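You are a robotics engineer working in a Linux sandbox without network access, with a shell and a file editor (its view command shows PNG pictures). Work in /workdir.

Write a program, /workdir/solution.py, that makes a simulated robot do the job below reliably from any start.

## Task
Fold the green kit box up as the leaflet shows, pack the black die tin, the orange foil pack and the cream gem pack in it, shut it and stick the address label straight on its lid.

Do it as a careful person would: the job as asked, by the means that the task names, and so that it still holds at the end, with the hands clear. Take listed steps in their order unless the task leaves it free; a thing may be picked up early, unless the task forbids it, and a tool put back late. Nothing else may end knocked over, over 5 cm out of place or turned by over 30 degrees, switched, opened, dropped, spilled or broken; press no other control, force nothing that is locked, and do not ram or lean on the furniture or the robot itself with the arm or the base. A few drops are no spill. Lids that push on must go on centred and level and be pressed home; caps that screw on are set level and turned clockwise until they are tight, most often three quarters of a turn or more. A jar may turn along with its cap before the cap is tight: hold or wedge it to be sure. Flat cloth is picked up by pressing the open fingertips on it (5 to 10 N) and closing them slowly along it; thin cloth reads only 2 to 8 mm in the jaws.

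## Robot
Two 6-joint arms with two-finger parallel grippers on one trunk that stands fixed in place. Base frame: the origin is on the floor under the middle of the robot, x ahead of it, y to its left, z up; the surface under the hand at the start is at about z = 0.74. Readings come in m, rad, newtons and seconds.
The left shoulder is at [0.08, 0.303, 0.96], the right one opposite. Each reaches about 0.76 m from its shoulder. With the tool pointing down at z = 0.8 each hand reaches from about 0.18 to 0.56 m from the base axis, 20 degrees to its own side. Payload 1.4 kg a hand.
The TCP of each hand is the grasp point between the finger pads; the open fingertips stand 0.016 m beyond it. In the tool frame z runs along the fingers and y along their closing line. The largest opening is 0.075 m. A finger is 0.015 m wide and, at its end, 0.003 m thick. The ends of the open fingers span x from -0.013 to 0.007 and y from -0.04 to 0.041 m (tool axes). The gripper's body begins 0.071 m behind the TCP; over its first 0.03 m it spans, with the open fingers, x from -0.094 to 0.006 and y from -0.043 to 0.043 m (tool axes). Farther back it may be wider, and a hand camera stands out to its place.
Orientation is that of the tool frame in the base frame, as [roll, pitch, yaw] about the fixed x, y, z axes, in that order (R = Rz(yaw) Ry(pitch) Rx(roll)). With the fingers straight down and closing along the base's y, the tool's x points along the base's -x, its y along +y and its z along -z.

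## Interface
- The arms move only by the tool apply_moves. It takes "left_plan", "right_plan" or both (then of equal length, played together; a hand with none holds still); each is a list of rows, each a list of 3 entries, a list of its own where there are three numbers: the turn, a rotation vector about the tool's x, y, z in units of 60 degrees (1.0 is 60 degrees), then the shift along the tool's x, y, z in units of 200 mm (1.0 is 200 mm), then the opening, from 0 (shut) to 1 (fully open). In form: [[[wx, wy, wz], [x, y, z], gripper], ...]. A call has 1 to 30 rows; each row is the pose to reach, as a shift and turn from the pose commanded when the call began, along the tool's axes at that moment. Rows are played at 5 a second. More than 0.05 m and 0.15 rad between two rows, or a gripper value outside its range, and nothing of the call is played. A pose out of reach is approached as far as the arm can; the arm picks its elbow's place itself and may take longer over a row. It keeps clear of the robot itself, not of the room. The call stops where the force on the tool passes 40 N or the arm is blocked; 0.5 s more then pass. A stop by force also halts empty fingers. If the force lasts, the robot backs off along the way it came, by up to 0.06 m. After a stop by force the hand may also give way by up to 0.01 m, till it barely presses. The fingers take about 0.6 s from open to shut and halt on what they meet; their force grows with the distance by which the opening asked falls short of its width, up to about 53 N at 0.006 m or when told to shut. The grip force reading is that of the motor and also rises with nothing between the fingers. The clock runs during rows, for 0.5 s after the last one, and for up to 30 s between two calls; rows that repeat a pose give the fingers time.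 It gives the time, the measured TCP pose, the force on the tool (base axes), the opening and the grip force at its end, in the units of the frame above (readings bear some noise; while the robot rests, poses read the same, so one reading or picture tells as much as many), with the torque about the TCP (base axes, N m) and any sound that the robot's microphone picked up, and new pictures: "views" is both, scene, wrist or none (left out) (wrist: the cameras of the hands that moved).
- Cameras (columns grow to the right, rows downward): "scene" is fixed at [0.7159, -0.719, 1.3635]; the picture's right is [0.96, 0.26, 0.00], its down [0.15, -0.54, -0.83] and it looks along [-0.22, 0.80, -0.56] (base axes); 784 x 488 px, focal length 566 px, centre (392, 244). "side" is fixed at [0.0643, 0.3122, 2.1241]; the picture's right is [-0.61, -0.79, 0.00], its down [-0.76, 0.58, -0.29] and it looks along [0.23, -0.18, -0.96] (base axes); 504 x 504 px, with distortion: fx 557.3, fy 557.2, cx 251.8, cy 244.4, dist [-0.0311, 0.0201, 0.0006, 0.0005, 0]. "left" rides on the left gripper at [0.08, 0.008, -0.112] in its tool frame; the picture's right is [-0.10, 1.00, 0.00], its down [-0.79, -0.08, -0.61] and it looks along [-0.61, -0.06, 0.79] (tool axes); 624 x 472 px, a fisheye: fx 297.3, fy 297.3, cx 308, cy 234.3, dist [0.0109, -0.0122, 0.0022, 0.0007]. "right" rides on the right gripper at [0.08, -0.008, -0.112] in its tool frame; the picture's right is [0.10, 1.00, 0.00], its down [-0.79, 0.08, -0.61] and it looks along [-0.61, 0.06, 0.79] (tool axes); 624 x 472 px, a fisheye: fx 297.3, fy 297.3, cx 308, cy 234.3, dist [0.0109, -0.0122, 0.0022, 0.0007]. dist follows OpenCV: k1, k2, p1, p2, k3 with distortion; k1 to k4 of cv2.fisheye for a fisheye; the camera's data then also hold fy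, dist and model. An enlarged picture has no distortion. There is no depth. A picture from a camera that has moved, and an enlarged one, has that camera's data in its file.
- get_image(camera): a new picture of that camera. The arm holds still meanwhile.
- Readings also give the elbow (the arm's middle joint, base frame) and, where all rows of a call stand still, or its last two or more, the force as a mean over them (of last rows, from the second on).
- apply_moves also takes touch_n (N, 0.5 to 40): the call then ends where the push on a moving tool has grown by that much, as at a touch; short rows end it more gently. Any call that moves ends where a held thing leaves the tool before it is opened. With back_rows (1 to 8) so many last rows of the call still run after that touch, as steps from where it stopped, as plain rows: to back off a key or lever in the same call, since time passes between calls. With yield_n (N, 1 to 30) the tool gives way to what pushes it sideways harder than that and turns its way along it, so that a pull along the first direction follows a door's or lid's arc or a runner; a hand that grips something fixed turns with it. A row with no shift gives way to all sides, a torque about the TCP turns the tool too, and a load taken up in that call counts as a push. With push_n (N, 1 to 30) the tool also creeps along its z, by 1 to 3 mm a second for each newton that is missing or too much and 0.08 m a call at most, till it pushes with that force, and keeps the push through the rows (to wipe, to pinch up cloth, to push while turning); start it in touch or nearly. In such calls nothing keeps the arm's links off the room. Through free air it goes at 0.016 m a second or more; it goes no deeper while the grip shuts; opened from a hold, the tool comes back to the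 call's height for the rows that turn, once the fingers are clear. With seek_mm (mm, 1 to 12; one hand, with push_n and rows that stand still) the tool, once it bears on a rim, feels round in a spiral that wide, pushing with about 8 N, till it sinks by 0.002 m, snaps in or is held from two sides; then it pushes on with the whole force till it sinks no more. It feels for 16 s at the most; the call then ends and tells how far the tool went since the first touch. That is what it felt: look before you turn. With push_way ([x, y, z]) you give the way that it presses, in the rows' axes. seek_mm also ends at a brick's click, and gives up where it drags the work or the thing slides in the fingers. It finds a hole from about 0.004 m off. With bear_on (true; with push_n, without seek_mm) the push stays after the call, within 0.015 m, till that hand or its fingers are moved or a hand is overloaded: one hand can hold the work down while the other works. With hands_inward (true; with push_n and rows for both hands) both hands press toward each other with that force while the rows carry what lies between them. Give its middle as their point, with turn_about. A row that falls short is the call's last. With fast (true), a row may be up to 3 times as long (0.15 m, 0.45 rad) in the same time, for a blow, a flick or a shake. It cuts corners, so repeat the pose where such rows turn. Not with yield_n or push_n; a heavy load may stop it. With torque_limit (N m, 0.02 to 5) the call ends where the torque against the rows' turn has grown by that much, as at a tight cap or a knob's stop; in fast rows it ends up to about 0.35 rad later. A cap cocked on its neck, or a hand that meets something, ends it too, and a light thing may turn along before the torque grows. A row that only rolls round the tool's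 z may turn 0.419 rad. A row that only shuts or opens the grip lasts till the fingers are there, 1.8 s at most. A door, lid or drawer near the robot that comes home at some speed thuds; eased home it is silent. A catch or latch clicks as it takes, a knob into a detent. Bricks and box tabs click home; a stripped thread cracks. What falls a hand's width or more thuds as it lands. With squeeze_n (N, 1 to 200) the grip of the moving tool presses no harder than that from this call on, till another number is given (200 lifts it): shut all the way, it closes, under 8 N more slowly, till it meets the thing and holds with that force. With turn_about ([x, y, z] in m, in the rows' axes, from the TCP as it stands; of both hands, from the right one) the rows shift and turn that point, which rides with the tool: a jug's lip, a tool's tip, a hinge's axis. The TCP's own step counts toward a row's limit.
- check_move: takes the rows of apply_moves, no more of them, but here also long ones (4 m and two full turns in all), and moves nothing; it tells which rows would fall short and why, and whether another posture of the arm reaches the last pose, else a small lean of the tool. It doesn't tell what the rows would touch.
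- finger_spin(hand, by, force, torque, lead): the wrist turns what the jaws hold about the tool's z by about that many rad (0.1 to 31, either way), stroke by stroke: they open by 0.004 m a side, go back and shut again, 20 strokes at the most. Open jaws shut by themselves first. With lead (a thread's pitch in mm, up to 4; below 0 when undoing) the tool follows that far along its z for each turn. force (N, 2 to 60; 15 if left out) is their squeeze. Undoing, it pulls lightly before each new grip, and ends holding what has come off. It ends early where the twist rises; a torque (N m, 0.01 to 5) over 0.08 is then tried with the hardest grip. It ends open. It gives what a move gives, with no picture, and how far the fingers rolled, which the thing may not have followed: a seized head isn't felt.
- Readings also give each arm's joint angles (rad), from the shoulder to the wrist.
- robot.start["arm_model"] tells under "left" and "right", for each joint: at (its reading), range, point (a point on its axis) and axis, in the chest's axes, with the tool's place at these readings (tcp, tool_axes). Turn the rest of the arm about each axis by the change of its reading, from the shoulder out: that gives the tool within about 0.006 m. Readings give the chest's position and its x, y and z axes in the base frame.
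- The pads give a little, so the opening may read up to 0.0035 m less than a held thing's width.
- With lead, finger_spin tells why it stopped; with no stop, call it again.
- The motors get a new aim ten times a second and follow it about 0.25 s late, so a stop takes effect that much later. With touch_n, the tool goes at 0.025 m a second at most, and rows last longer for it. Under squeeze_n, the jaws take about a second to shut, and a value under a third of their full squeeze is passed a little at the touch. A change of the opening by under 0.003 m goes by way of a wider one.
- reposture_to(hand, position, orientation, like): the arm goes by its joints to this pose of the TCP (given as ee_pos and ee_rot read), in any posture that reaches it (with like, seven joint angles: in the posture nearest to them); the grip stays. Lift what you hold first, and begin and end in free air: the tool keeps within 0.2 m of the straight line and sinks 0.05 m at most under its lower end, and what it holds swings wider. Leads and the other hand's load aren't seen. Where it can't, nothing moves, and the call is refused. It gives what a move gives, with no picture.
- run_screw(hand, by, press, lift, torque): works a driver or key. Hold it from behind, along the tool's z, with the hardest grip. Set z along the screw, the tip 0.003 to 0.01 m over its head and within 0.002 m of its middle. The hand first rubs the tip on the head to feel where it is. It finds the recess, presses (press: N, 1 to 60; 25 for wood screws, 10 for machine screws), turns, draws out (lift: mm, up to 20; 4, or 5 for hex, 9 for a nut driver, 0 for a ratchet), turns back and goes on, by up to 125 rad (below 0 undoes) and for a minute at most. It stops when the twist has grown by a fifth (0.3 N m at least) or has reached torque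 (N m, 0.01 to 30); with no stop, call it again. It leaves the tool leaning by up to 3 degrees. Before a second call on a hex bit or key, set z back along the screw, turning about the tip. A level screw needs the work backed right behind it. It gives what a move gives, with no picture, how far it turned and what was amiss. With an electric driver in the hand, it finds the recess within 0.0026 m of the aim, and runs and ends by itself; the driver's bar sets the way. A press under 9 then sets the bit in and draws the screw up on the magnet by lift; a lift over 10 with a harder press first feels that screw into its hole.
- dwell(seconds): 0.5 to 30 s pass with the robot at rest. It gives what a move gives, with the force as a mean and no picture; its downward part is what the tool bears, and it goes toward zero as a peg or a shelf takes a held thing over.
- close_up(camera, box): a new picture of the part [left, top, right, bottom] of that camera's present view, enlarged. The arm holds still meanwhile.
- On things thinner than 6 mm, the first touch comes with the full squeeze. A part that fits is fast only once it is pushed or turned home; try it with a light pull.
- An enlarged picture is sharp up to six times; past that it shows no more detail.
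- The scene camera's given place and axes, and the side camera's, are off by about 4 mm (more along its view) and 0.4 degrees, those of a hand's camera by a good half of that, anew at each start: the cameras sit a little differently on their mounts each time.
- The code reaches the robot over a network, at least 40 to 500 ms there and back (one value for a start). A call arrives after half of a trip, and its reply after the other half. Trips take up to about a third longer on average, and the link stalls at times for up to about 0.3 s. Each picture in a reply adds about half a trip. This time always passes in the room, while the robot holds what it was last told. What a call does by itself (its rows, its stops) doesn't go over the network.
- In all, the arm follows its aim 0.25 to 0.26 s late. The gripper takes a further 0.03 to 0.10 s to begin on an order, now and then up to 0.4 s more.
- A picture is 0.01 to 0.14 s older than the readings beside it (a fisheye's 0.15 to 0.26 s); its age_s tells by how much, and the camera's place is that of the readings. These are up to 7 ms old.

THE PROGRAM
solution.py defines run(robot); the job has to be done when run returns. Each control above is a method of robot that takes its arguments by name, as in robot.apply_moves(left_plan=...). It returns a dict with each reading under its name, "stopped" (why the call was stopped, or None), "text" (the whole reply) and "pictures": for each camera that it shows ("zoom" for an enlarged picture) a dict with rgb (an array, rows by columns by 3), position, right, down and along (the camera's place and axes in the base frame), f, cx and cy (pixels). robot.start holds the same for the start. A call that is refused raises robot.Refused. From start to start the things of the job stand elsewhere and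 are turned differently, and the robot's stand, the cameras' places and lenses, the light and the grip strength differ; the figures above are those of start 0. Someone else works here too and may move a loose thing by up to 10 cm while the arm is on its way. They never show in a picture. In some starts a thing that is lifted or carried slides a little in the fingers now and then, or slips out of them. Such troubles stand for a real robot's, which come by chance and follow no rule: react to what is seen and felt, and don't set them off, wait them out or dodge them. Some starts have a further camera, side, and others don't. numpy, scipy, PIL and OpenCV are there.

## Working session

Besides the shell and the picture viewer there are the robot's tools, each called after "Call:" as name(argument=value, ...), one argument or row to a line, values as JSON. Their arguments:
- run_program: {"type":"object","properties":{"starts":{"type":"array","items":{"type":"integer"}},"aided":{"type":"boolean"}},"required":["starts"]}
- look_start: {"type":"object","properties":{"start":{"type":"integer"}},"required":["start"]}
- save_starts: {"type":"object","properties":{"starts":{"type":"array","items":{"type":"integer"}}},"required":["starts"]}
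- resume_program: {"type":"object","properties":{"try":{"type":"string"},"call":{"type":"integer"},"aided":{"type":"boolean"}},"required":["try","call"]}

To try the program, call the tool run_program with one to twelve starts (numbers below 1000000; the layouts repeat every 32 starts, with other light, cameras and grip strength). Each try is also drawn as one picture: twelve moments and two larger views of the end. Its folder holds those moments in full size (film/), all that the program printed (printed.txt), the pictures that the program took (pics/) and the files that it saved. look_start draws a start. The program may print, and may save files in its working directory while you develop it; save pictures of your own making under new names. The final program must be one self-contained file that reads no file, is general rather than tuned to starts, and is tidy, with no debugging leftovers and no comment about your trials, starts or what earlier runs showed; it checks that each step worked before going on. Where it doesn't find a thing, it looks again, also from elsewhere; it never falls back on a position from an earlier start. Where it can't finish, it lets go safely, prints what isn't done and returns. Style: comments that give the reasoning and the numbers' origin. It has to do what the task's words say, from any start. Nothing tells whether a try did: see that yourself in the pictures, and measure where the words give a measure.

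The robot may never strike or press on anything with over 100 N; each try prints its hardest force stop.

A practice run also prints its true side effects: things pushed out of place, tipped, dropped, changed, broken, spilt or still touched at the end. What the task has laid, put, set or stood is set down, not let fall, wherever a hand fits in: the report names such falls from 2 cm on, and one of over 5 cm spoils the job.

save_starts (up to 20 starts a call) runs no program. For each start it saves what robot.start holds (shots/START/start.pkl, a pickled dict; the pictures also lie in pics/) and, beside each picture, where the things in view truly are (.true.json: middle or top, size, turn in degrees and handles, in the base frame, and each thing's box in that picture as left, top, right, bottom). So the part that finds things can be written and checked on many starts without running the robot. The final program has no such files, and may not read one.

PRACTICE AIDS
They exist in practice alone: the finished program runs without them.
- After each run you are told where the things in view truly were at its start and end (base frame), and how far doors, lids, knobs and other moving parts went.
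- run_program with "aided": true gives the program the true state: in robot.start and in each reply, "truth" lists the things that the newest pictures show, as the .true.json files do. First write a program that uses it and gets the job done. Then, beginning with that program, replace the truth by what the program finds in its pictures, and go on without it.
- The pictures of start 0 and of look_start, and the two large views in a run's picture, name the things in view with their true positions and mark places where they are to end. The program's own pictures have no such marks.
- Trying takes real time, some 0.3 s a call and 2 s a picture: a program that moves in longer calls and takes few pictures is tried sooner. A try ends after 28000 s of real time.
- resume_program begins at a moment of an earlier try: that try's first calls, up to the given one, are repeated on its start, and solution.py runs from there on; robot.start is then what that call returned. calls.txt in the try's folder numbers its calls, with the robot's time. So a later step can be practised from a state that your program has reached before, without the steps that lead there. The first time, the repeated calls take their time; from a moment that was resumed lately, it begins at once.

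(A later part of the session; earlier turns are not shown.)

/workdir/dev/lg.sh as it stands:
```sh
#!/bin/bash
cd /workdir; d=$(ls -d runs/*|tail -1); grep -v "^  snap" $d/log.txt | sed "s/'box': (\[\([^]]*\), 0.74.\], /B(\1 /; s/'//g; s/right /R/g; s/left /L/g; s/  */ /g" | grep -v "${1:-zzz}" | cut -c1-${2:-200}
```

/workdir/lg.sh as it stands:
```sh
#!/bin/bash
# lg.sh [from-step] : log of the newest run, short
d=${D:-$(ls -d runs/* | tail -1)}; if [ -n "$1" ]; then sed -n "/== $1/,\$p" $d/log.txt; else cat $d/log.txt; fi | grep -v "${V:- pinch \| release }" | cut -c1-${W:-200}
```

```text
truly, parts that move: green kit box left inner wall turns from 90 (shut) to 0 (open) degrees: 0 at the start, -0.1 to 137.8 on the way, 90.4 at the end; green kit box left wall top turns from 90 (shut) to 0 (open) degrees: 0 at the start, -1.1 to 90.2 on the way, 89 at the end; green kit box left outer wall turns from 90 (shut) to 0 (open) degrees: 0 at the start, -0.1 to 90.4 on the way, 89.6 at the end; green kit box left front ear turns from 90 (shut) to 0 (open) degrees: -0 at the start, -38.4 to 169.2 on the way, 89.6 at the end; green kit box left back ear turns from 90 (shut) to 0 (open) degrees: 0 at the start, 0 to 151.1 on the way, 89.5 at the end; green kit box right lid wing turns from 90 (shut) to 0 (open) degrees: 0 at the start, 0 to 157.6 on the way, 90.1 at the end; green kit box lid turns from 90 (shut) to 0 (open) degrees: 0 at the start, -4.7 to 97.4 on the way, 97.4 at the end; green kit box tuck flap turns from 90 (shut) to 0 (open) degrees: -0 at the start, -0.3 to 119.1 on the way, 81.6 at the end

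start 5: the program ran to its end; ended at 937 s after 482 calls; force stops 0; side effects: none; picture: runs/100_start5/film.png
truly, at the start (base frame, m): green kit box middle [0.387, 0.028, 0.741], turned -84.0 degrees; black die tin middle [0.506, 0.355, 0.757], turned -84.0 degrees; green kit box inside top [0.391, 0.028, 0.743], turned -84.0 degrees; orange foil pack middle [0.411, 0.351, 0.758], turned -87.0 degrees; cream gem pack middle [0.321, 0.347, 0.757], turned -91.0 degrees; address label middle [0.447, -0.397, 0.815], turned -86.0 degrees; label feeder middle [0.485, -0.394, 0.777], turned -86.0 degrees; green kit box left inner wall middle [0.365, 0.235, 0.741], turned to 0.0 degrees (shut 90.0, open 0.0); green kit box left wall top middle [0.369, 0.198, 0.741], turned to 0.0 degrees (shut 90.0, open 0.0); green kit box left outer wall middle [0.373, 0.16, 0.741], turned to 0.0 degrees (shut 90.0, open 0.0); green kit box left front ear middle [0.28, 0.14, 0.741], turned to -0.0 degrees (shut 90.0, open 0.0); kit goods board middle [0.411, 0.351, 0.744], turned -87.0 degrees; green kit box left back ear middle [0.469, 0.16, 0.741], turned to 0.0 degrees (shut 90.0, open 0.0); green kit box right inner wall middle [0.409, -0.179, 0.741], turned to 0.0 degrees (shut 90.0, open 0.0); green kit box front wall middle [0.292, 0.018, 0.741], turned to 0.0 degrees (shut 90.0, open 0.0); green kit box right wall top middle [0.405, -0.142, 0.741], turned to 0.0 degrees (shut 90.0, open 0.0)
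truly, at the end (base frame, m): green kit box middle [0.387, 0.01, 0.741], turned -93.0 degrees; black die tin middle [0.364, -0.01, 0.751], turned 89.0 degrees; green kit box inside top [0.391, 0.01, 0.743], turned -93.0 degrees; orange foil pack middle [0.426, -0.008, 0.752], turned 85.0 degrees; cream gem pack middle [0.372, 0.065, 0.751], turned 179.0 degrees; address label middle [0.394, 0.011, 0.81], turned -4.0 degrees; green kit box right wall top middle [0.381, -0.085, 0.811], turned to 88.1 degrees (shut 90.0, open 0.0); green kit box left wall top middle [0.392, 0.105, 0.811], turned to 88.3 degrees (shut 90.0, open 0.0); green kit box left front ear middle [0.358, 0.107, 0.774], turned to 89.6 degrees (shut 90.0, open 0.0); green kit box right outer wall middle [0.381, -0.088, 0.776], turned to 89.6 degrees (shut 90.0, open 0.0); green kit box left outer wall middle [0.392, 0.109, 0.776], turned to 89.6 degrees (shut 90.0, open 0.0); green kit box right front ear middle [0.348, -0.083, 0.774], turned to 89.6 degrees (shut 90.0, open 0.0); green kit box right inner wall middle [0.382, -0.081, 0.777], turned to 91.3 degrees (shut 90.0, open 0.0); green kit box left inner wall middle [0.391, 0.102, 0.777], turned to 91.1 degrees (shut 90.0, open 0.0); green kit box right lid wing middle [0.391, -0.077, 0.782], turned to 91.1 degrees (shut 90.0, open 0.0); green kit box left lid wing middle [0.4, 0.096, 0.782], turned to 91.0 degrees (shut 90.0, open 0.0)
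truly, parts that move: green kit box left inner wall turns from 90 (shut) to 0 (open) degrees: 0 at the start, 0 to 136.6 on the way, 91.1 at the end; green kit box left wall top turns from 90 (shut) to 0 (open) degrees: 0 at the start, -1.3 to 89.6 on the way, 88.3 at the end; green kit box left outer wall turns from 90 (shut) to 0 (open) degrees: 0 at the start, -0.1 to 90.4 on the way, 89.6 at the end; green kit box left front ear turns from 90 (shut) to 0 (open) degrees: -0 at the start, -43.3 to 164.2 on the way, 89.6 at the end; green kit box left back ear turns from 90 (shut) to 0 (open) degrees: 0 at the start, 0 to 153.2 on the way, 89.5 at the end; green kit box right inner wall turns from 90 (shut) to 0 (open) degrees: 0 at the start, 0 to 139.2 on the way, 91.3 at the end; green kit box front wall turns from 90 (shut) to 0 (open) degrees: 0 at the start, 0 to 150.8 on the way, 90.7 at the end; green kit box right wall top turns from 90 (shut) to 0 (open) degrees: 0 at the start, -1.2 to 89.4 on the way, 88.1 at the end

start 33: the program ran to its end; ended at 840 s after 541 calls; force stops 0; side effects: none; picture: runs/100_start33/film.png
truly, at the start (base frame, m): green kit box middle [0.524, 0.028, 0.741], turned 134.0 degrees; black die tin middle [0.514, 0.44, 0.757], turned -100.0 degrees; green kit box inside top [0.521, 0.025, 0.743], turned 134.0 degrees; orange foil pack middle [0.422, 0.463, 0.758], turned -104.0 degrees; cream gem pack middle [0.335, 0.485, 0.757], turned -108.0 degrees; address label middle [0.41, -0.299, 0.815], turned -96.0 degrees; label feeder middle [0.448, -0.304, 0.777], turned -96.0 degrees; green kit box tuck flap middle [0.321, -0.166, 0.741], turned to -0.0 degrees (shut 90.0, open 0.0); kit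 goods board middle [0.422, 0.463, 0.744], turned -104.0 degrees; green kit box left lid wing middle [0.464, -0.185, 0.741], turned to 0.0 degrees (shut 90.0, open 0.0); green kit box lid middle [0.386, -0.104, 0.741], turned to 0.0 degrees (shut 90.0, open 0.0); green kit box left back ear middle [0.54, -0.126, 0.741], turned to 0.0 degrees (shut 90.0, open 0.0); green kit box right lid wing middle [0.308, -0.022, 0.741], turned to 0.0 degrees (shut 90.0, open 0.0); green kit box back wall middle [0.454, -0.038, 0.741], turned to -0.0 degrees (shut 90.0, open 0.0); green kit box right inner wall middle [0.38, 0.178, 0.741], turned to 0.0 degrees (shut 90.0, open 0.0)
truly, at the end (base frame, m): green kit box middle [0.399, 0.01, 0.741], turned -91.0 degrees; black die tin middle [0.378, -0.012, 0.751], turned 90.0 degrees; green kit box inside top [0.403, 0.01, 0.743], turned -91.0 degrees; orange foil pack middle [0.439, -0.006, 0.752], turned 86.0 degrees; cream gem pack middle [0.384, 0.064, 0.751], turned -179.0 degrees; address label middle [0.408, 0.01, 0.81], turned -2.0 degrees; green kit box right wall top middle [0.397, -0.085, 0.811], turned to 89.3 degrees (shut 90.0, open 0.0); green kit box left wall top middle [0.402, 0.105, 0.811], turned to 85.8 degrees (shut 90.0, open 0.0); green kit box left front ear middle [0.368, 0.106, 0.774], turned to 89.6 degrees (shut 90.0, open 0.0); green kit box left outer wall middle [0.402, 0.109, 0.776], turned to 89.6 degrees (shut 90.0, open 0.0); green kit box right outer wall middle [0.397, -0.088, 0.776], turned to 89.6 degrees (shut 90.0, open 0.0); green kit box right front ear middle [0.363, -0.084, 0.774], turned to 89.6 degrees (shut 90.0, open 0.0); green kit box left inner wall middle [0.401, 0.102, 0.777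], turned to 93.6 degrees (shut 90.0, open 0.0); green kit box right inner wall middle [0.397, -0.081, 0.777], turned to 90.1 degrees (shut 90.0, open 0.0); green kit box left lid wing middle [0.41, 0.097, 0.782], turned to 89.2 degrees (shut 90.0, open 0.0); green kit box right lid wing middle [0.406, -0.077, 0.782], turned to 89.9 degrees (shut 90.0, open 0.0)
truly, parts that move: green kit box tuck flap turns from 90 (shut) to 0 (open) degrees: -0 at the start, -0.4 to 119.6 on the way, 81.1 at the end; green kit box left lid wing turns from 90 (shut) to 0 (open) degrees: 0 at the start, 0 to 152.1 on the way, 89.2 at the end; green kit box lid turns from 90 (shut) to 0 (open) degrees: 0 at the start, -5.3 to 97.9 on the way, 97.9 at the end; green kit box left back ear turns from 90 (shut) to 0 (open) degrees: 0 at the start, 0 to 154.3 on the way, 89.5 at the end; green kit box right lid wing turns from 90 (shut) to 0 (open) degrees: 0 at the start, 0 to 158 on the way, 89.9 at the end; green kit box back wall turns from 90 (shut) to 0 (open) degrees: -0 at the start, -0.1 to 89.3 on the way, 84.3 at the end; green kit box right inner wall turns from 90 (shut) to 0 (open) degrees: 0 at the start, 0 to 132.7 on the way, 90.1 at the end; green kit box right wall top turns from 90 (shut) to 0 (open) degrees: 0 at the start, -0.7 to 90.3 on the way, 89.3 at the end

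start 16: the program ran to its end; ended at 162 s after 121 calls; force stops 0; side effects: none; picture: runs/100_start16/film.png
truly, at the start (base frame, m): green kit box middle [0.45, 0.116, 0.741], turned 163.0 degrees; black die tin middle [0.313, 0.606, 0.757], turned 56.0 degrees; green kit box inside top [0.448, 0.112, 0.743], turned 163.0 degrees; orange foil pack middle [0.388, 0.548, 0.758], turned 53.0 degrees; cream gem pack middle [0.46, 0.493, 0.757], turned 49.0 degrees; address label middle [0.34, -0.242, 0.815], turned -125.0 degrees; green kit box right lid wing middle [0.287, -0.035, 0.741], turned to 0.0 degrees (shut 90.0, open 0.0); green kit box right back ear middle [0.305, 0.06, 0.741], turned to 0.0 degrees (shut 90.0, open 0.0); green kit box lid middle [0.395, -0.067, 0.741], turned to 0.0 degrees (shut 90.0, open 0.0); green kit box back wall middle [0.422, 0.024, 0.741], turned to -0.0 degrees (shut 90.0, open 0.0); green kit box right front ear middle [0.359, 0.242, 0.741], turned to -0.0 degrees (shut 90.0, open 0.0); green kit box right outer wall middle [0.322, 0.154, 0.741], turned to 0.0 degrees (shut 90.0, open 0.0); green kit box right wall top middle [0.286, 0.165, 0.741], turned to 0.0 degrees (shut 90.0, open 0.0); green kit box tuck flap middle [0.369, -0.153, 0.741], turned to -0.0 degrees (shut 90.0, open 0.0); green kit box right inner wall middle [0.25, 0.175, 0.741], turned to 0.0 degrees (shut 90.0, open 0.0); kit goods board middle [0.388, 0.548, 0.744], turned 53.0 degrees
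truly, at the end (base frame, m): green kit box middle [0.401, 0.125, 0.742], turned -88.0 degrees; black die tin middle [0.313, 0.606, 0.757], turned 56.0 degrees; green kit box inside top [0.405, 0.125, 0.743], turned -88.0 degrees; orange foil pack middle [0.388, 0.548, 0.758], turned 53.0 degrees; cream gem pack middle [0.46, 0.493, 0.757], turned 49.0 degrees; address label middle [0.34, -0.242, 0.815], turned -125.0 degrees; green kit box right inner wall middle [0.406, -0.083, 0.743], turned to 3.0 degrees (shut 90.0, open 0.0); green kit box left inner wall middle [0.395, 0.333, 0.742], turned to -0.0 degrees (shut 90.0, open 0.0); green kit box right wall top middle [0.405, -0.045, 0.742], turned to -1.0 degrees (shut 90.0, open 0.0); green kit box left wall top middle [0.396, 0.296, 0.742], turned to 0.3 degrees (shut 90.0, open 0.0); green kit box right outer wall middle [0.404, -0.008, 0.742], turned to 0.1 degrees (shut 90.0, open 0.0); green kit box left outer wall middle [0.397, 0.258, 0.742], turned to 0.0 degrees (shut 90.0, open 0.0); green kit box right front ear middle [0.309, 0.0, 0.742], turned to 0.7 degrees (shut 90.0, open 0.0); green kit box left front ear middle [0.303, 0.245, 0.742], turned to 0.5 degrees (shut 90.0, open 0.0); green kit box right back ear middle [0.499, 0.005, 0.742], turned to 0.0 degrees (shut 90.0, open 0.0); green kit box left back ear middle [0.492, 0.25, 0.742], turned to 0.5 degrees (shut 90.0, open 0.0)
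truly, parts that move: green kit box right lid wing turns from 90 (shut) to 0 (open) degrees: 0 at the start, 0 to 0.7 on the way, 0.7 at the end; green kit box right back ear turns from 90 (shut) to 0 (open) degrees: 0 at the start, 0 to 0.8 on the way, 0 at the end; green kit box lid turns from 90 (shut) to 0 (open) degrees: 0 at the start, 0 to 0 on the way, 0 at the end; green kit box back wall turns from 90 (shut) to 0 (open) degrees: -0 at the start, -0 to -0 on the way, 0 at the end; green kit box right front ear turns from 90 (shut) to 0 (open) degrees: -0 at the start, -0 to 0.8 on the way, 0.7 at the end; green kit box right outer wall turns from 90 (shut) to 0 (open) degrees: 0 at the start, 0 to 0.1 on the way, 0.1 at the end; green kit box right wall top turns from 90 (shut) to 0 (open) degrees: 0 at the start, -1.1 to 0.2 on the way, -1 at the end; green kit box tuck flap turns from 90 (shut) to 0 (open) degrees: -0 at the start, -0 to -0 on the way, 0 at the end

start 44: the program ran to its end; ended at 791 s after 505 calls; force stops 0; side effects: none; picture: runs/100_start44/film.png
truly, at the start (base frame, m): green kit box middle [0.442, 0.122, 0.741], turned -112.0 degrees; black die tin middle [0.516, 0.478, 0.757], turned -61.0 degrees; green kit box inside top [0.446, 0.12, 0.743], turned -112.0 degrees; orange foil pack middle [0.431, 0.438, 0.758], turned -65.0 degrees; cream gem pack middle [0.349, 0.399, 0.757], turned -68.0 degrees; address label middle [0.452, -0.346, 0.815], turned -87.0 degrees; green kit box right front ear middle [0.308, 0.045, 0.741], turned to -0.0 degrees (shut 90.0, open 0.0); green kit box right wall top middle [0.377, -0.036, 0.741], turned to 0.0 degrees (shut 90.0, open 0.0); green kit box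 right inner wall middle [0.363, -0.07, 0.741], turned to 0.0 degrees (shut 90.0, open 0.0); green kit box right outer wall middle [0.391, -0.001, 0.741], turned to 0.0 degrees (shut 90.0, open 0.0); green kit box front wall middle [0.354, 0.159, 0.741], turned to 0.0 degrees (shut 90.0, open 0.0); green kit box right back ear middle [0.483, -0.027, 0.741], turned to 0.0 degrees (shut 90.0, open 0.0); kit goods board middle [0.431, 0.438, 0.744], turned -65.0 degrees; green kit box back wall middle [0.531, 0.085, 0.741], turned to -0.0 degrees (shut 90.0, open 0.0); green kit box right lid wing middle [0.575, -0.055, 0.741], turned to 0.0 degrees (shut 90.0, open 0.0); green kit box left front ear middle [0.401, 0.271, 0.741], turned to -0.0 degrees (shut 90.0, open 0.0)
truly, at the end (base frame, m): green kit box middle [0.381, 0.023, 0.741], turned -90.0 degrees; black die tin middle [0.358, -0.001, 0.751], turned 91.0 degrees; green kit box inside top [0.385, 0.023, 0.743], turned -90.0 degrees; orange foil pack middle [0.422, 0.007, 0.752], turned 89.0 degrees; cream gem pack middle [0.365, 0.075, 0.751], turned -177.0 degrees; address label middle [0.389, 0.024, 0.81], turned 0.0 degrees; green kit box right wall top middle [0.381, -0.072, 0.811], turned to 89.1 degrees (shut 90.0, open 0.0); green kit box left wall top middle [0.381, 0.118, 0.811], turned to 87.4 degrees (shut 90.0, open 0.0); green kit box left front ear middle [0.347, 0.118, 0.775], turned to 89.5 degrees (shut 90.0, open 0.0); green kit box left outer wall middle [0.381, 0.121, 0.776], turned to 89.6 degrees (shut 90.0, open 0.0); green kit box right outer wall middle [0.381, -0.076, 0.776], turned to 89.6 degrees (shut 90.0, open 0.0); green kit box right front ear middle [0.347, -0.072, 0.775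], turned to 89.5 degrees (shut 90.0, open 0.0); green kit box left inner wall middle [0.381, 0.114, 0.777], turned to 92.0 degrees (shut 90.0, open 0.0); green kit box right inner wall middle [0.381, -0.068, 0.777], turned to 90.4 degrees (shut 90.0, open 0.0); green kit box left lid wing middle [0.39, 0.11, 0.782], turned to 89.2 degrees (shut 90.0, open 0.0); green kit box right lid wing middle [0.39, -0.063, 0.782], turned to 91.6 degrees (shut 90.0, open 0.0)
truly, parts that move: green kit box right front ear turns from 90 (shut) to 0 (open) degrees: -0 at the start, -40.5 to 162.1 on the way, 89.5 at the end; green kit box right wall top turns from 90 (shut) to 0 (open) degrees: 0 at the start, -0.6 to 90 on the way, 89.1 at the end; green kit box right inner wall turns from 90 (shut) to 0 (open) degrees: 0 at the start, 0 to 138.5 on the way, 90.4 at the end; green kit box right outer wall turns from 90 (shut) to 0 (open) degrees: 0 at the start, -0.1 to 90.4 on the way, 89.6 at the end; green kit box front wall turns from 90 (shut) to 0 (open) degrees: 0 at the start, 0 to 150.1 on the way, 90.2 at the end; green kit box right back ear turns from 90 (shut) to 0 (open) degrees: 0 at the start, 0 to 152.2 on the way, 89.5 at the end; green kit box back wall turns from 90 (shut) to 0 (open) degrees: -0 at the start, -0.2 to 87.9 on the way, 84.3 at the end; green kit box right lid wing turns from 90 (shut) to 0 (open) degrees: 0 at the start, 0 to 160.8 on the way, 91.6 at the end

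start 67: the program ran to its end; ended at 845 s after 480 calls; force stops 0; side effects: none; picture: runs/100_start67/film.png
truly, at the start (base frame, m): green kit box middle [0.371, -0.044, 0.741], turned -144.0 degrees; black die tin middle [0.471, 0.325, 0.757], turned -73.0 degrees; green kit box inside top [0.373, -0.047, 0.743], turned -144.0 degrees; orange foil pack middle [0.378, 0.305, 0.758], turned -77.0 degrees; cream gem pack middle [0.29, 0.285, 0.757], turned -81.0 degrees; address label middle [0.403, -0.398, 0.815], turned -91.0 degrees; green kit box right outer wall middle [0.264, -0.123, 0.741], turned to 0.0 degrees (shut 90.0, open 0.0); kit goods board middle [0.378, 0.305, 0.744], turned -77.0 degrees; green kit box right back ear middle [0.329, -0.193, 0.741], turned to 0.0 degrees (shut 90.0, open 0.0); green kit box right wall top middle [0.234, -0.145, 0.741], turned to 0.0 degrees (shut 90.0, open 0.0); green kit box back wall middle [0.428, -0.121, 0.741], turned to -0.0 degrees (shut 90.0, open 0.0); green kit box right front ear middle [0.216, -0.04, 0.741], turned to -0.0 degrees (shut 90.0, open 0.0); green kit box front wall middle [0.314, 0.033, 0.741], turned to 0.0 degrees (shut 90.0, open 0.0); green kit box right inner wall middle [0.204, -0.167, 0.741], turned to 0.0 degrees (shut 90.0, open 0.0); green kit box left front ear middle [0.413, 0.105, 0.741], turned to -0.0 degrees (shut 90.0, open 0.0); green kit box right lid wing middle [0.394, -0.264, 0.741], turned to 0.0 degrees (shut 90.0, open 0.0)
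truly, at the end (base frame, m): green kit box middle [0.361, 0.0, 0.741], turned -95.0 degrees; green kit box inside top [0.365, 0.0, 0.743], turned -95.0 degrees; orange foil pack middle [0.399, -0.023, 0.752], turned 82.0 degrees; cream gem pack middle [0.349, 0.052, 0.751], turned 177.0 degrees; address label middle [0.366, 0.0, 0.81], turned -5.0 degrees; green kit box left wall top middle [0.369, 0.095, 0.81], turned to 93.3 degrees (shut 90.0, open 0.0); green kit box right wall top middle [0.352, -0.095, 0.811], turned to 89.3 degrees (shut 90.0, open 0.0); green kit box left front ear middle [0.336, 0.098, 0.774], turned to 89.6 degrees (shut 90.0, open 0.0); green kit box left outer wall middle [0.369, 0.098, 0.776], turned to 89.6 degrees (shut 90.0, open 0.0); green kit box right outer wall middle [0.352, -0.098, 0.776], turned to 89.6 degrees (shut 90.0, open 0.0); green kit box left inner wall middle [0.369, 0.091, 0.776], turned to 86.1 degrees (shut 90.0, open 0.0); green kit box right front ear middle [0.319, -0.092, 0.774], turned to 89.6 degrees (shut 90.0, open 0.0); green kit box left lid wing middle [0.376, 0.086, 0.782], turned to 90.8 degrees (shut 90.0, open 0.0); green kit box right inner wall middle [0.352, -0.091, 0.777], turned to 90.1 degrees (shut 90.0, open 0.0); green kit box right lid wing middle [0.361, -0.087, 0.782], turned to 91.1 degrees (shut 90.0, open 0.0); green kit box right back ear middle [0.389, -0.098, 0.777], turned to 89.5 degrees (shut 90.0, open 0.0)
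truly, parts that move: green kit box right outer wall turns from 90 (shut) to 0 (open) degrees: 0 at the start, -0.1 to 90.4 on the way, 89.6 at the end; green kit box right back ear turns from 90 (shut) to 0 (open) degrees: 0 at the start, 0 to 151.8 on the way, 89.5 at the end; green kit box right wall top turns from 90 (shut) to 0 (open) degrees: 0 at the start, -1.1 to 90.6 on the way, 89.3 at the end; green kit box back wall turns from 90 (shut) to 0 (open) degrees: -0 at the start, -0.1 to 88.5 on the way, 84.9 at the end; green kit box right front ear turns from 90 (shut) to 0 (open) degrees: -0 at the start, -64.2 to 165.3 on the way, 89.6 at the end; green kit box front wall turns from 90 (shut) to 0 (open) degrees: 0 at the start, 0 to 156.8 on the way, 90.6 at the end; green kit box right inner wall turns from 90 (shut) to 0 (open) degrees: 0 at the start, 0 to 139.9 on the way, 90.1 at the end; green kit box left front ear turns from 90 (shut) to 0 (open) degrees: -0 at the start, -64.2 to 165.5 on the way, 89.6 at the end

start 68: the program ran to its end; ended at 809 s after 531 calls; force stops 0; side effects: none; picture: runs/100_start68/film.png
truly, at the start (base frame, m): green kit box middle [0.495, -0.141, 0.741], turned 95.0 degrees; black die tin middle [0.392, 0.43, 0.757], turned 28.0 degrees; green kit box inside top [0.491, -0.141, 0.743], turned 95.0 degrees; orange foil pack middle [0.432, 0.344, 0.758], turned 25.0 degrees; cream gem pack middle [0.469, 0.262, 0.757], turned 21.0 degrees; address label middle [0.384, -0.495, 0.815], turned -75.0 degrees; green kit box lid middle [0.305, -0.156, 0.741], turned to 0.0 degrees (shut 90.0, open 0.0); green kit box tuck flap middle [0.215, -0.164, 0.741], turned to -0.0 degrees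 (shut 90.0, open 0.0); green kit box back wall middle [0.399, -0.149, 0.741], turned to -0.0 degrees (shut 90.0, open 0.0); green kit box right lid wing middle [0.296, -0.044, 0.741], turned to 0.0 degrees (shut 90.0, open 0.0); green kit box left lid wing middle [0.314, -0.269, 0.741], turned to 0.0 degrees (shut 90.0, open 0.0); green kit box right back ear middle [0.391, -0.027, 0.741], turned to 0.0 degrees (shut 90.0, open 0.0); green kit box left back ear middle [0.41, -0.271, 0.741], turned to 0.0 degrees (shut 90.0, open 0.0); green kit box right inner wall middle [0.478, 0.066, 0.741], turned to 0.0 degrees (shut 90.0, open 0.0); kit goods board middle [0.432, 0.344, 0.744], turned 25.0 degrees; green kit box right wall top middle [0.481, 0.029, 0.741], turned to 0.0 degrees (shut 90.0, open 0.0)
truly, at the end (base frame, m): green kit box middle [0.363, -0.028, 0.741], turned -88.0 degrees; black die tin middle [0.342, -0.052, 0.751], turned -86.0 degrees; orange foil pack middle [0.403, -0.046, 0.752], turned -88.0 degrees; cream gem pack middle [0.348, 0.03, 0.751], turned -177.0 degrees; address label middle [0.369, -0.028, 0.81], turned 2.0 degrees; green kit box right wall top middle [0.367, -0.123, 0.811], turned to 89.8 degrees (shut 90.0, open 0.0); green kit box left wall top middle [0.36, 0.067, 0.811], turned to 89.3 degrees (shut 90.0, open 0.0); green kit box right front ear middle [0.333, -0.125, 0.775], turned to 89.5 degrees (shut 90.0, open 0.0); green kit box right outer wall middle [0.367, -0.127, 0.776], turned to 89.6 degrees (shut 90.0, open 0.0); green kit box left outer wall middle [0.36, 0.07, 0.776], turned to 89.6 degrees (shut 90.0, open 0.0); green kit box left front ear middle [0.326, 0.066, 0.775], turned to 89.5 degrees (shut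 90.0, open 0.0); green kit box right inner wall middle [0.367, -0.12, 0.777], turned to 89.6 degrees (shut 90.0, open 0.0); green kit box left inner wall middle [0.36, 0.063, 0.777], turned to 90.2 degrees (shut 90.0, open 0.0); green kit box right lid wing middle [0.375, -0.115, 0.782], turned to 89.2 degrees (shut 90.0, open 0.0); green kit box left lid wing middle [0.369, 0.059, 0.782], turned to 89.2 degrees (shut 90.0, open 0.0); green kit box left back ear middle [0.397, 0.068, 0.777], turned to 89.5 degrees (shut 90.0, open 0.0)
truly, parts that move: green kit box lid turns from 90 (shut) to 0 (open) degrees: 0 at the start, -4.6 to 97.8 on the way, 97.8 at the end; green kit box tuck flap turns from 90 (shut) to 0 (open) degrees: -0 at the start, -0 to 124.6 on the way, 81.2 at the end; green kit box back wall turns from 90 (shut) to 0 (open) degrees: -0 at the start, -0.2 to 87.9 on the way, 84.4 at the end; green kit box right lid wing turns from 90 (shut) to 0 (open) degrees: 0 at the start, 0 to 155.3 on the way, 89.2 at the end; green kit box left lid wing turns from 90 (shut) to 0 (open) degrees: 0 at the start, 0 to 151.3 on the way, 89.2 at the end; green kit box right back ear turns from 90 (shut) to 0 (open) degrees: 0 at the start, 0 to 154.8 on the way, 89.5 at the end; green kit box left back ear turns from 90 (shut) to 0 (open) degrees: 0 at the start, 0 to 154 on the way, 89.5 at the end; green kit box right inner wall turns from 90 (shut) to 0 (open) degrees: 0 at the start, 0 to 137.9 on the way, 89.6 at the end

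start 45: the program ran to its end; ended at 891 s after 506 calls; force stops 0; side effects: none; picture: runs/100_start45/film.png
truly, at the start (base frame, m): green kit box middle [0.301, 0.021, 0.741], turned -123.0 degrees; black die tin middle [0.251, 0.459, 0.757], turned 81.0 degrees; green kit box inside top [0.305, 0.019, 0.743], turned -123.0 degrees; orange foil pack middle [0.344, 0.438, 0.758], turned 77.0 degrees; cream gem pack middle [0.431, 0.418, 0.757], turned 74.0 degrees; address label middle [0.356, -0.331, 0.815], turned -76.0 degrees; label feeder middle [0.393, -0.322, 0.777], turned -76.0 degrees; kit goods board middle [0.344, 0.438, 0.744], turned 77.0 degrees; green kit box left inner wall middle [0.415, 0.196, 0.741], turned to 0.0 degrees (shut 90.0, open 0.0); green kit box left front ear middle [0.289, 0.176, 0.741], turned to -0.0 degrees (shut 90.0, open 0.0); green kit box right lid wing middle [0.4, -0.178, 0.741], turned to 0.0 degrees (shut 90.0, open 0.0); green kit box left wall top middle [0.394, 0.164, 0.741], turned to 0.0 degrees (shut 90.0, open 0.0); green kit box right back ear middle [0.314, -0.133, 0.741], turned to 0.0 degrees (shut 90.0, open 0.0); green kit box left outer wall middle [0.374, 0.133, 0.741], turned to 0.0 degrees (shut 90.0, open 0.0); green kit box right inner wall middle [0.188, -0.153, 0.741], turned to 0.0 degrees (shut 90.0, open 0.0); green kit box right wall top middle [0.208, -0.122, 0.741], turned to 0.0 degrees (shut 90.0, open 0.0)
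truly, at the end (base frame, m): green kit box middle [0.373, 0.017, 0.741], turned -90.0 degrees; black die tin middle [0.348, -0.003, 0.751], turned -88.0 degrees; green kit box inside top [0.377, 0.017, 0.743], turned -90.0 degrees; orange foil pack middle [0.413, -0.003, 0.752], turned -93.0 degrees; cream gem pack middle [0.357, 0.067, 0.751], turned 2.0 degrees; address label middle [0.382, 0.017, 0.81], turned 0.0 degrees; green kit box left wall top middle [0.374, 0.112, 0.811], turned to 89.2 degrees (shut 90.0, open 0.0); green kit box right wall top middle [0.373, -0.079, 0.811], turned to 88.9 degrees (shut 90.0, open 0.0); green kit box left front ear middle [0.34, 0.112, 0.775], turned to 89.5 degrees (shut 90.0, open 0.0); green kit box left outer wall middle [0.374, 0.115, 0.776], turned to 89.6 degrees (shut 90.0, open 0.0); green kit box right outer wall middle [0.373, -0.082, 0.776], turned to 89.6 degrees (shut 90.0, open 0.0); green kit box left inner wall middle [0.374, 0.108, 0.777], turned to 90.2 degrees (shut 90.0, open 0.0); green kit box left lid wing middle [0.383, 0.104, 0.782], turned to 89.6 degrees (shut 90.0, open 0.0); green kit box right inner wall middle [0.373, -0.075, 0.777], turned to 90.5 degrees (shut 90.0, open 0.0); green kit box right lid wing middle [0.382, -0.07, 0.782], turned to 91.9 degrees (shut 90.0, open 0.0); green kit box left back ear middle [0.411, 0.111, 0.777], turned to 89.5 degrees (shut 90.0, open 0.0)
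truly, parts that move: green kit box left inner wall turns from 90 (shut) to 0 (open) degrees: 0 at the start, 0 to 137.7 on the way, 90.2 at the end; green kit box left front ear turns from 90 (shut) to 0 (open) degrees: -0 at the start, -18.7 to 169.1 on the way, 89.5 at the end; green kit box right lid wing turns from 90 (shut) to 0 (open) degrees: 0 at the start, 0 to 160.1 on the way, 91.9 at the end; green kit box left wall top turns from 90 (shut) to 0 (open) degrees: 0 at the start, -1.6 to 90.3 on the way, 89.2 at the end; green kit box right back ear turns from 90 (shut) to 0 (open) degrees: 0 at the start, 0 to 151.9 on the way, 89.5 at the end; green kit box left outer wall turns from 90 (shut) to 0 (open) degrees: 0 at the start, -0.1 to 90.4 on the way, 89.6 at the end; green kit box right inner wall turns from 90 (shut) to 0 (open) degrees: 0 at the start, 0 to 136.4 on the way, 90.5 at the end; green kit box right wall top turns from 90 (shut) to 0 (open) degrees: 0 at the start, -1 to 90.1 on the way, 88.9 at the end

start 66: the program ran to its end; ended at 731 s after 488 calls; force stops 0; side effects: none; picture: runs/100_start66/film.png
truly, at the start (base frame, m): green kit box middle [0.405, -0.104, 0.741], turned -62.0 degrees; black die tin middle [0.471, 0.256, 0.757], turned -145.0 degrees; green kit box inside top [0.408, -0.102, 0.743], turned -62.0 degrees; orange foil pack middle [0.421, 0.337, 0.758], turned -148.0 degrees; cream gem pack middle [0.374, 0.414, 0.757], turned -152.0 degrees; address label middle [0.477, -0.446, 0.815], turned -55.0 degrees; green kit box left inner wall middle [0.306, 0.079, 0.741], turned to 0.0 degrees (shut 90.0, open 0.0); green kit box left wall top middle [0.324, 0.046, 0.741],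 turned to 0.0 degrees (shut 90.0, open 0.0); green kit box left outer wall middle [0.342, 0.013, 0.741], turned to 0.0 degrees (shut 90.0, open 0.0); green kit box left back ear middle [0.43, 0.049, 0.741], turned to 0.0 degrees (shut 90.0, open 0.0); green kit box left front ear middle [0.263, -0.041, 0.741], turned to -0.0 degrees (shut 90.0, open 0.0); label feeder middle [0.508, -0.424, 0.777], turned -55.0 degrees; green kit box right front ear middle [0.379, -0.257, 0.741], turned to -0.0 degrees (shut 90.0, open 0.0); kit goods board middle [0.421, 0.337, 0.744], turned -148.0 degrees; green kit box left lid wing middle [0.519, 0.086, 0.741], turned to 0.0 degrees (shut 90.0, open 0.0); green kit box right inner wall middle [0.503, -0.287, 0.741], turned to 0.0 degrees (shut 90.0, open 0.0)
truly, at the end (base frame, m): green kit box middle [0.371, -0.031, 0.741], turned -93.0 degrees; black die tin middle [0.349, -0.051, 0.751], turned 89.0 degrees; green kit box inside top [0.375, -0.032, 0.743], turned -93.0 degrees; orange foil pack middle [0.41, -0.052, 0.752], turned 84.0 degrees; cream gem pack middle [0.361, 0.02, 0.751], turned -2.0 degrees; address label middle [0.38, -0.031, 0.81], turned -3.0 degrees; green kit box right wall top middle [0.367, -0.127, 0.811], turned to 89.8 degrees (shut 90.0, open 0.0); green kit box left wall top middle [0.376, 0.064, 0.811], turned to 89.3 degrees (shut 90.0, open 0.0); green kit box right outer wall middle [0.366, -0.13, 0.776], turned to 89.6 degrees (shut 90.0, open 0.0); green kit box left front ear middle [0.343, 0.065, 0.774], turned to 89.6 degrees (shut 90.0, open 0.0); green kit box right front ear middle [0.333, -0.125, 0.774], turned to 89.6 degrees (shut 90.0, open 0.0); green kit box left outer wall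 middle [0.377, 0.067, 0.776], turned to 89.6 degrees (shut 90.0, open 0.0); green kit box right inner wall middle [0.367, -0.123, 0.777], turned to 89.6 degrees (shut 90.0, open 0.0); green kit box right lid wing middle [0.376, -0.118, 0.782], turned to 92.2 degrees (shut 90.0, open 0.0); green kit box left inner wall middle [0.376, 0.06, 0.777], turned to 90.1 degrees (shut 90.0, open 0.0); green kit box left lid wing middle [0.385, 0.055, 0.782], turned to 89.2 degrees (shut 90.0, open 0.0)
truly, parts that move: green kit box left inner wall turns from 90 (shut) to 0 (open) degrees: 0 at the start, 0 to 135.6 on the way, 90.1 at the end; green kit box left wall top turns from 90 (shut) to 0 (open) degrees: 0 at the start, -0.6 to 90.3 on the way, 89.3 at the end; green kit box left outer wall turns from 90 (shut) to 0 (open) degrees: 0 at the start, -0.1 to 90.4 on the way, 89.6 at the end; green kit box left back ear turns from 90 (shut) to 0 (open) degrees: 0 at the start, 0 to 152.2 on the way, 89.5 at the end; green kit box left front ear turns from 90 (shut) to 0 (open) degrees: -0 at the start, -48.5 to 166.5 on the way, 89.6 at the end; green kit box right front ear turns from 90 (shut) to 0 (open) degrees: -0 at the start, -48.5 to 164.8 on the way, 89.6 at the end; green kit box left lid wing turns from 90 (shut) to 0 (open) degrees: 0 at the start, -0.1 to 157.1 on the way, 89.2 at the end; green kit box right inner wall turns from 90 (shut) to 0 (open) degrees: 0 at the start, 0 to 138.2 on the way, 89.6 at the end

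start 73: the program ran to its end; ended at 268 s after 217 calls; force stops 0; side effects: none; picture: runs/100_start73/film.png
truly, at the start (base frame, m): green kit box middle [0.337, 0.019, 0.741], turned -55.0 degrees; black die tin middle [0.322, 0.524, 0.757], turned 5.0 degrees; green kit box inside top [0.34, 0.021, 0.743], turned -55.0 degrees; orange foil pack middle [0.325, 0.429, 0.758], turned 2.0 degrees; cream gem pack middle [0.328, 0.339, 0.757], turned -2.0 degrees; address label middle [0.374, -0.312, 0.815], turned -90.0 degrees; green kit box front wall middle [0.258, -0.036, 0.741], turned to 0.0 degrees (shut 90.0, open 0.0); green kit box left front ear middle [0.189, 0.066, 0.741], turned to -0.0 degrees (shut 90.0, open 0.0); green kit box left inner wall middle [0.218, 0.19, 0.741], turned to 0.0 degrees (shut 90.0, open 0.0); green kit box left outer wall middle [0.261, 0.128, 0.741], turned to -0.0 degrees (shut 90.0, open 0.0); kit goods board middle [0.325, 0.429, 0.744], turned 2.0 degrees; green kit box right front ear middle [0.329, -0.136, 0.741], turned to -0.0 degrees (shut 90.0, open 0.0); green kit box left wall top middle [0.24, 0.159, 0.741], turned to 0.0 degrees (shut 90.0, open 0.0); green kit box right outer wall middle [0.413, -0.09, 0.741], turned to 0.0 degrees (shut 90.0, open 0.0); green kit box back wall middle [0.416, 0.074, 0.741], turned to -0.0 degrees (shut 90.0, open 0.0); green kit box left back ear middle [0.345, 0.174, 0.741], turned to 0.0 degrees (shut 90.0, open 0.0)
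truly, at the end (base frame, m): green kit box middle [0.419, 0.045, 0.742], turned -88.0 degrees; black die tin middle [0.323, 0.529, 0.757], turned 8.0 degrees; green kit box inside top [0.423, 0.045, 0.743], turned -88.0 degrees; orange foil pack middle [0.33, 0.435, 0.758], turned 4.0 degrees; cream gem pack middle [0.335, 0.345, 0.757], turned 0.0 degrees; address label middle [0.374, -0.312, 0.815], turned -90.0 degrees; green kit box left outer wall middle [0.415, 0.178, 0.741], turned to -0.0 degrees (shut 90.0, open 0.0); green kit box right inner wall middle [0.426, -0.163, 0.742], turned to 0.0 degrees (shut 90.0, open 0.0); green kit box left front ear middle [0.321, 0.164, 0.742], turned to 0.1 degrees (shut 90.0, open 0.0); green kit box right wall top middle [0.424, -0.126, 0.742], turned to 0.4 degrees (shut 90.0, open 0.0); green kit box left wall top middle [0.414, 0.215, 0.742], turned to 0.1 degrees (shut 90.0, open 0.0); green kit box right outer wall middle [0.423, -0.088, 0.741], turned to -0.0 degrees (shut 90.0, open 0.0); green kit box right front ear middle [0.328, -0.081, 0.742], turned to 0.1 degrees (shut 90.0, open 0.0); green kit box left inner wall middle [0.413, 0.253, 0.742], turned to -0.1 degrees (shut 90.0, open 0.0); green kit box left back ear middle [0.51, 0.17, 0.742], turned to 0.1 degrees (shut 90.0, open 0.0); green kit box front wall middle [0.324, 0.042, 0.742], turned to 0.2 degrees (shut 90.0, open 0.0)
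truly, parts that move: green kit box front wall turns from 90 (shut) to 0 (open) degrees: 0 at the start, 0 to 0.2 on the way, 0.2 at the end; green kit box left front ear turns from 90 (shut) to 0 (open) degrees: -0 at the start, -0 to 0.2 on the way, 0.1 at the end; green kit box left inner wall turns from 90 (shut) to 0 (open) degrees: 0 at the start, -0.1 to 0 on the way, -0.1 at the end; green kit box left outer wall turns from 90 (shut) to 0 (open) degrees: -0 at the start, -0 to -0 on the way, -0 at the end; green kit box right front ear turns from 90 (shut) to 0 (open) degrees: -0 at the start, -0 to 0.1 on the way, 0.1 at the end; green kit box left wall top turns from 90 (shut) to 0 (open) degrees: 0 at the start, 0 to 0.2 on the way, 0.1 at the end; green kit box right outer wall turns from 90 (shut) to 0 (open) degrees: 0 at the start, 0 to 0 on the way, -0 at the end; green kit box back wall turns from 90 (shut) to 0 (open) degrees: -0 at the start, -0 to -0 on the way, 0 at the end
```

```bash
cd /workdir; for d in runs/100_*; do echo $d $(grep -c ' look ' $d/log.txt) $(tail -1 $d/log.txt); grep -h 'STOP\|FAILED\|REFUSED' $d/log.txt | cut -c1-160; done; D=runs/100_start16 W=150 ./lg.sh | tail -42; D=runs/100_start73 W=150 ./lg.sh | head -40
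```

```text
runs/100_start16 9 == failed call 121 t 162
FAILED Unfinished('the right inner wall stays at 1 degrees and needs over 11') ['prise_sides:1359', 'until:1260']
runs/100_start18 47 == stick_label call 559 t 869
runs/100_start32 41 == stick_label call 521 t 892
runs/100_start33 42 == stick_label call 541 t 839
runs/100_start44 38 == stick_label call 505 t 789
runs/100_start45 37 == stick_label call 506 t 887
runs/100_start5 34 == stick_label call 482 t 932
runs/100_start66 37 == stick_label call 488 t 730
runs/100_start67 35 == stick_label call 480 t 842
runs/100_start68 42 == stick_label call 531 t 807
runs/100_start73 24 == failed call 217 t 268
FAILED Unfinished('the blank could not be turned to face the robot') ['place_blank:1207']
runs/100_start8 34 == stick_label call 486 t 892
 adjust 20 0.75
 adjust 22 0.71
cal True 5.7 s (-1.2,-0.3,12)
target (395,120,-90) edge 180 wall 736.0 label (326,-248) -130
target (395,120,-90) edge 180 wall 736.0 label (326,-248) -130
== survey call 49 t 42
drag 60 (-32,29)
 look 56 0.99 466 (439,132,-176) err (-1.7,2.9,11) 
drag 60 (-18,-4.4)
 look 63 0.97 442 (436,134,-151) err (-1.3,6.5,8.7) 
drag 0 (-68,-27)
 look 70 0.98 435 (392,113,-153) err (-2.1,7.0,7.9) 
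drag 60 (-3.2,14)
 look 77 0.96 460 (379,116,-112) err (-2.1,9.0,1.3) 
drag 44 (30,7.5)
 look 84 0.96 506 (385,111,-88) err (-1.3,9.2,-2.9) 
drag -3 (20,18)
 look 91 0.97 524 (400,123,-90) err (-1.1,9.4,-2.4) 
== place_blank call 91 t 110
  . 92 prise R (170,0,17) e(-1.3,0.3,1.4) r0 F(1,0,2) w74.4
  . 93 prise R (208,-0,1.5) e(1.3,-1.2,-2.6) r1 F(0,-0,19) w74.4
  . 94 prise R (208,-0,1.5) e(1.2,-1.3,-2.7) r0 F(0,-0,19) w68.4
  . 95 prise R (173,0,3) e(-1.3,0.3,-5.3) r10 F(-5,2,21) w58.6
  . 96 prise R (173,0,73) e(1.2,-1.8,-2.4) r1 F(-5,5,-1) w74.6
 look 101 0.96 672 (400,121,-90) err (-1.0,8.0,-2.4) Rinner -0/1
  . 102 prise R (170,0,17) e(-1.2,0.8,2.2) r1 F(0,-2,2) w74.4
  . 103 prise R (208,-0,1.5) e(1.4,-0.8,-3.1) r0 F(-3,3,20) w74.4
  . 104 prise R (208,-0,1.5) e(0.7,-1.5,-3) r1 F(0,-1,19) w68.2
  . 105 prise R (173,0,3) e(-2.4,1,-5.7) r9 F(-4,5,21) w58.3
  . 106 prise R (173,0,73) e(1.6,0.1,-0.3) r0 F(-4,6,-1) w74.9
 look 111 0.97 676 (400,119,-90) err (-1.2,9.2,-1.6) Rinner -0/1
  . 112 prise R (170,0,17) e(-0.9,-1.3,2.6) r0 F(-0,-1,2) w73.9
  . 113 prise R (208,-0,1.5) e(2.1,-1.7,-3) r0 F(-2,3,20) w73.9
  . 114 prise R (208,-0,1.5) e(2.2,-1.9,-3.1) r0 F(0,-2,19) w67.9
  . 115 prise R (173,-0,3) e(-0.8,0.5,-5.2) r9 F(-4,2,19) w59.3
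  . 116 prise R (173,-0,73) e(-0.2,0.8,-2) r1 F(0,-0,-0) w74.9
 look 121 0.96 671 (399,116,-90) err (-2.0,8.8,-2.1) Rinner 1/3
FAILED Unfinished('the right inner wall stays at 1 degrees and needs over 11') ['prise_sides:1359', 'until:1260']
== failed call 121 t 162
 adjust 22 0.77
 adjust 22 0.76
cal True 8.9 s (1.0,-7.8,1.0)
target (415,55,-90) edge 192 wall 704.0 label (378,-304) -90
target (415,55,-90) edge 192 wall 704.0 label (378,-304) -90
== survey call 49 t 42
drag 0 (89,32)
 look 56 0.97 470 (412,53,-55) err (1.1,-9.4,2.3) 
drag -60 (-3.1,-5.9)
 look 63 0.96 458 (398,48,-88) err (1.8,-8.0,-3.8) 
drag -4 (32,13)
 look 70 0.95 462 (416,53,-86) err (0.9,-8.3,-2.2) 
drag -8 (-2.6,3.4)
 look 77 0.96 465 (416,53,-86) err (0.9,-8.5,-2.4) 
drag -8 (-2.1,3.2)
 look 84 0.95 462 (416,53,-86) err (0.9,-8.6,-3.4) 
drag -8 (-2.1,3.1)
 look 91 0.95 459 (416,54,-86) err (0.9,-8.8,-3.3) 
drag -8 (-2.3,2.6)
 look 98 0.96 466 (416,53,-86) err (1.7,-8.2,-3.4) 
drag -7 (-2.5,3.7)
 look 105 0.96 464 (416,53,-86) err (1.7,-8.3,-3.4) 
drag -7 (-2.6,3.4)
 look 112 0.96 463 (416,54,-86) err (1.6,-8.7,-3.5) 
drag -7 (-2.2,2.8)
 look 119 0.95 464 (416,54,-86) err (1.6,-8.6,-3.3) 
drag -7 (-2.7,2.8)
 look 126 0.96 464 (416,53,-87) err (1.4,-8.2,-2.7) 
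drag -7 (-2.0,3.6)
 look 133 0.96 463 (416,53,-87) err (1.4,-8.0,-2.7) 
drag -7 (-2.0,3.9)
 look 140 0.96 463 (416,53,-87) err (1.4,-8.3,-2.6) 
drag -7 (-2.1,3.4)
 look 147 0.96 464 (416,53,-87) err (1.3,-8.2,-2.7) 
drag -7 (-1.9,3.6)
 look 154 0.96 464 (416,53,-87) err (1.3,-8.2,-2.8) 
drag -7 (-1.8,3.7)
 look 161 0.96 463 (416,53,-87) err (1.3,-8.2,-3.0) 
drag -7 (-1.3,3.6)
 look 168 0.96 464 (416,53,-87) err (1.3,-8.3,-2.9) 
```

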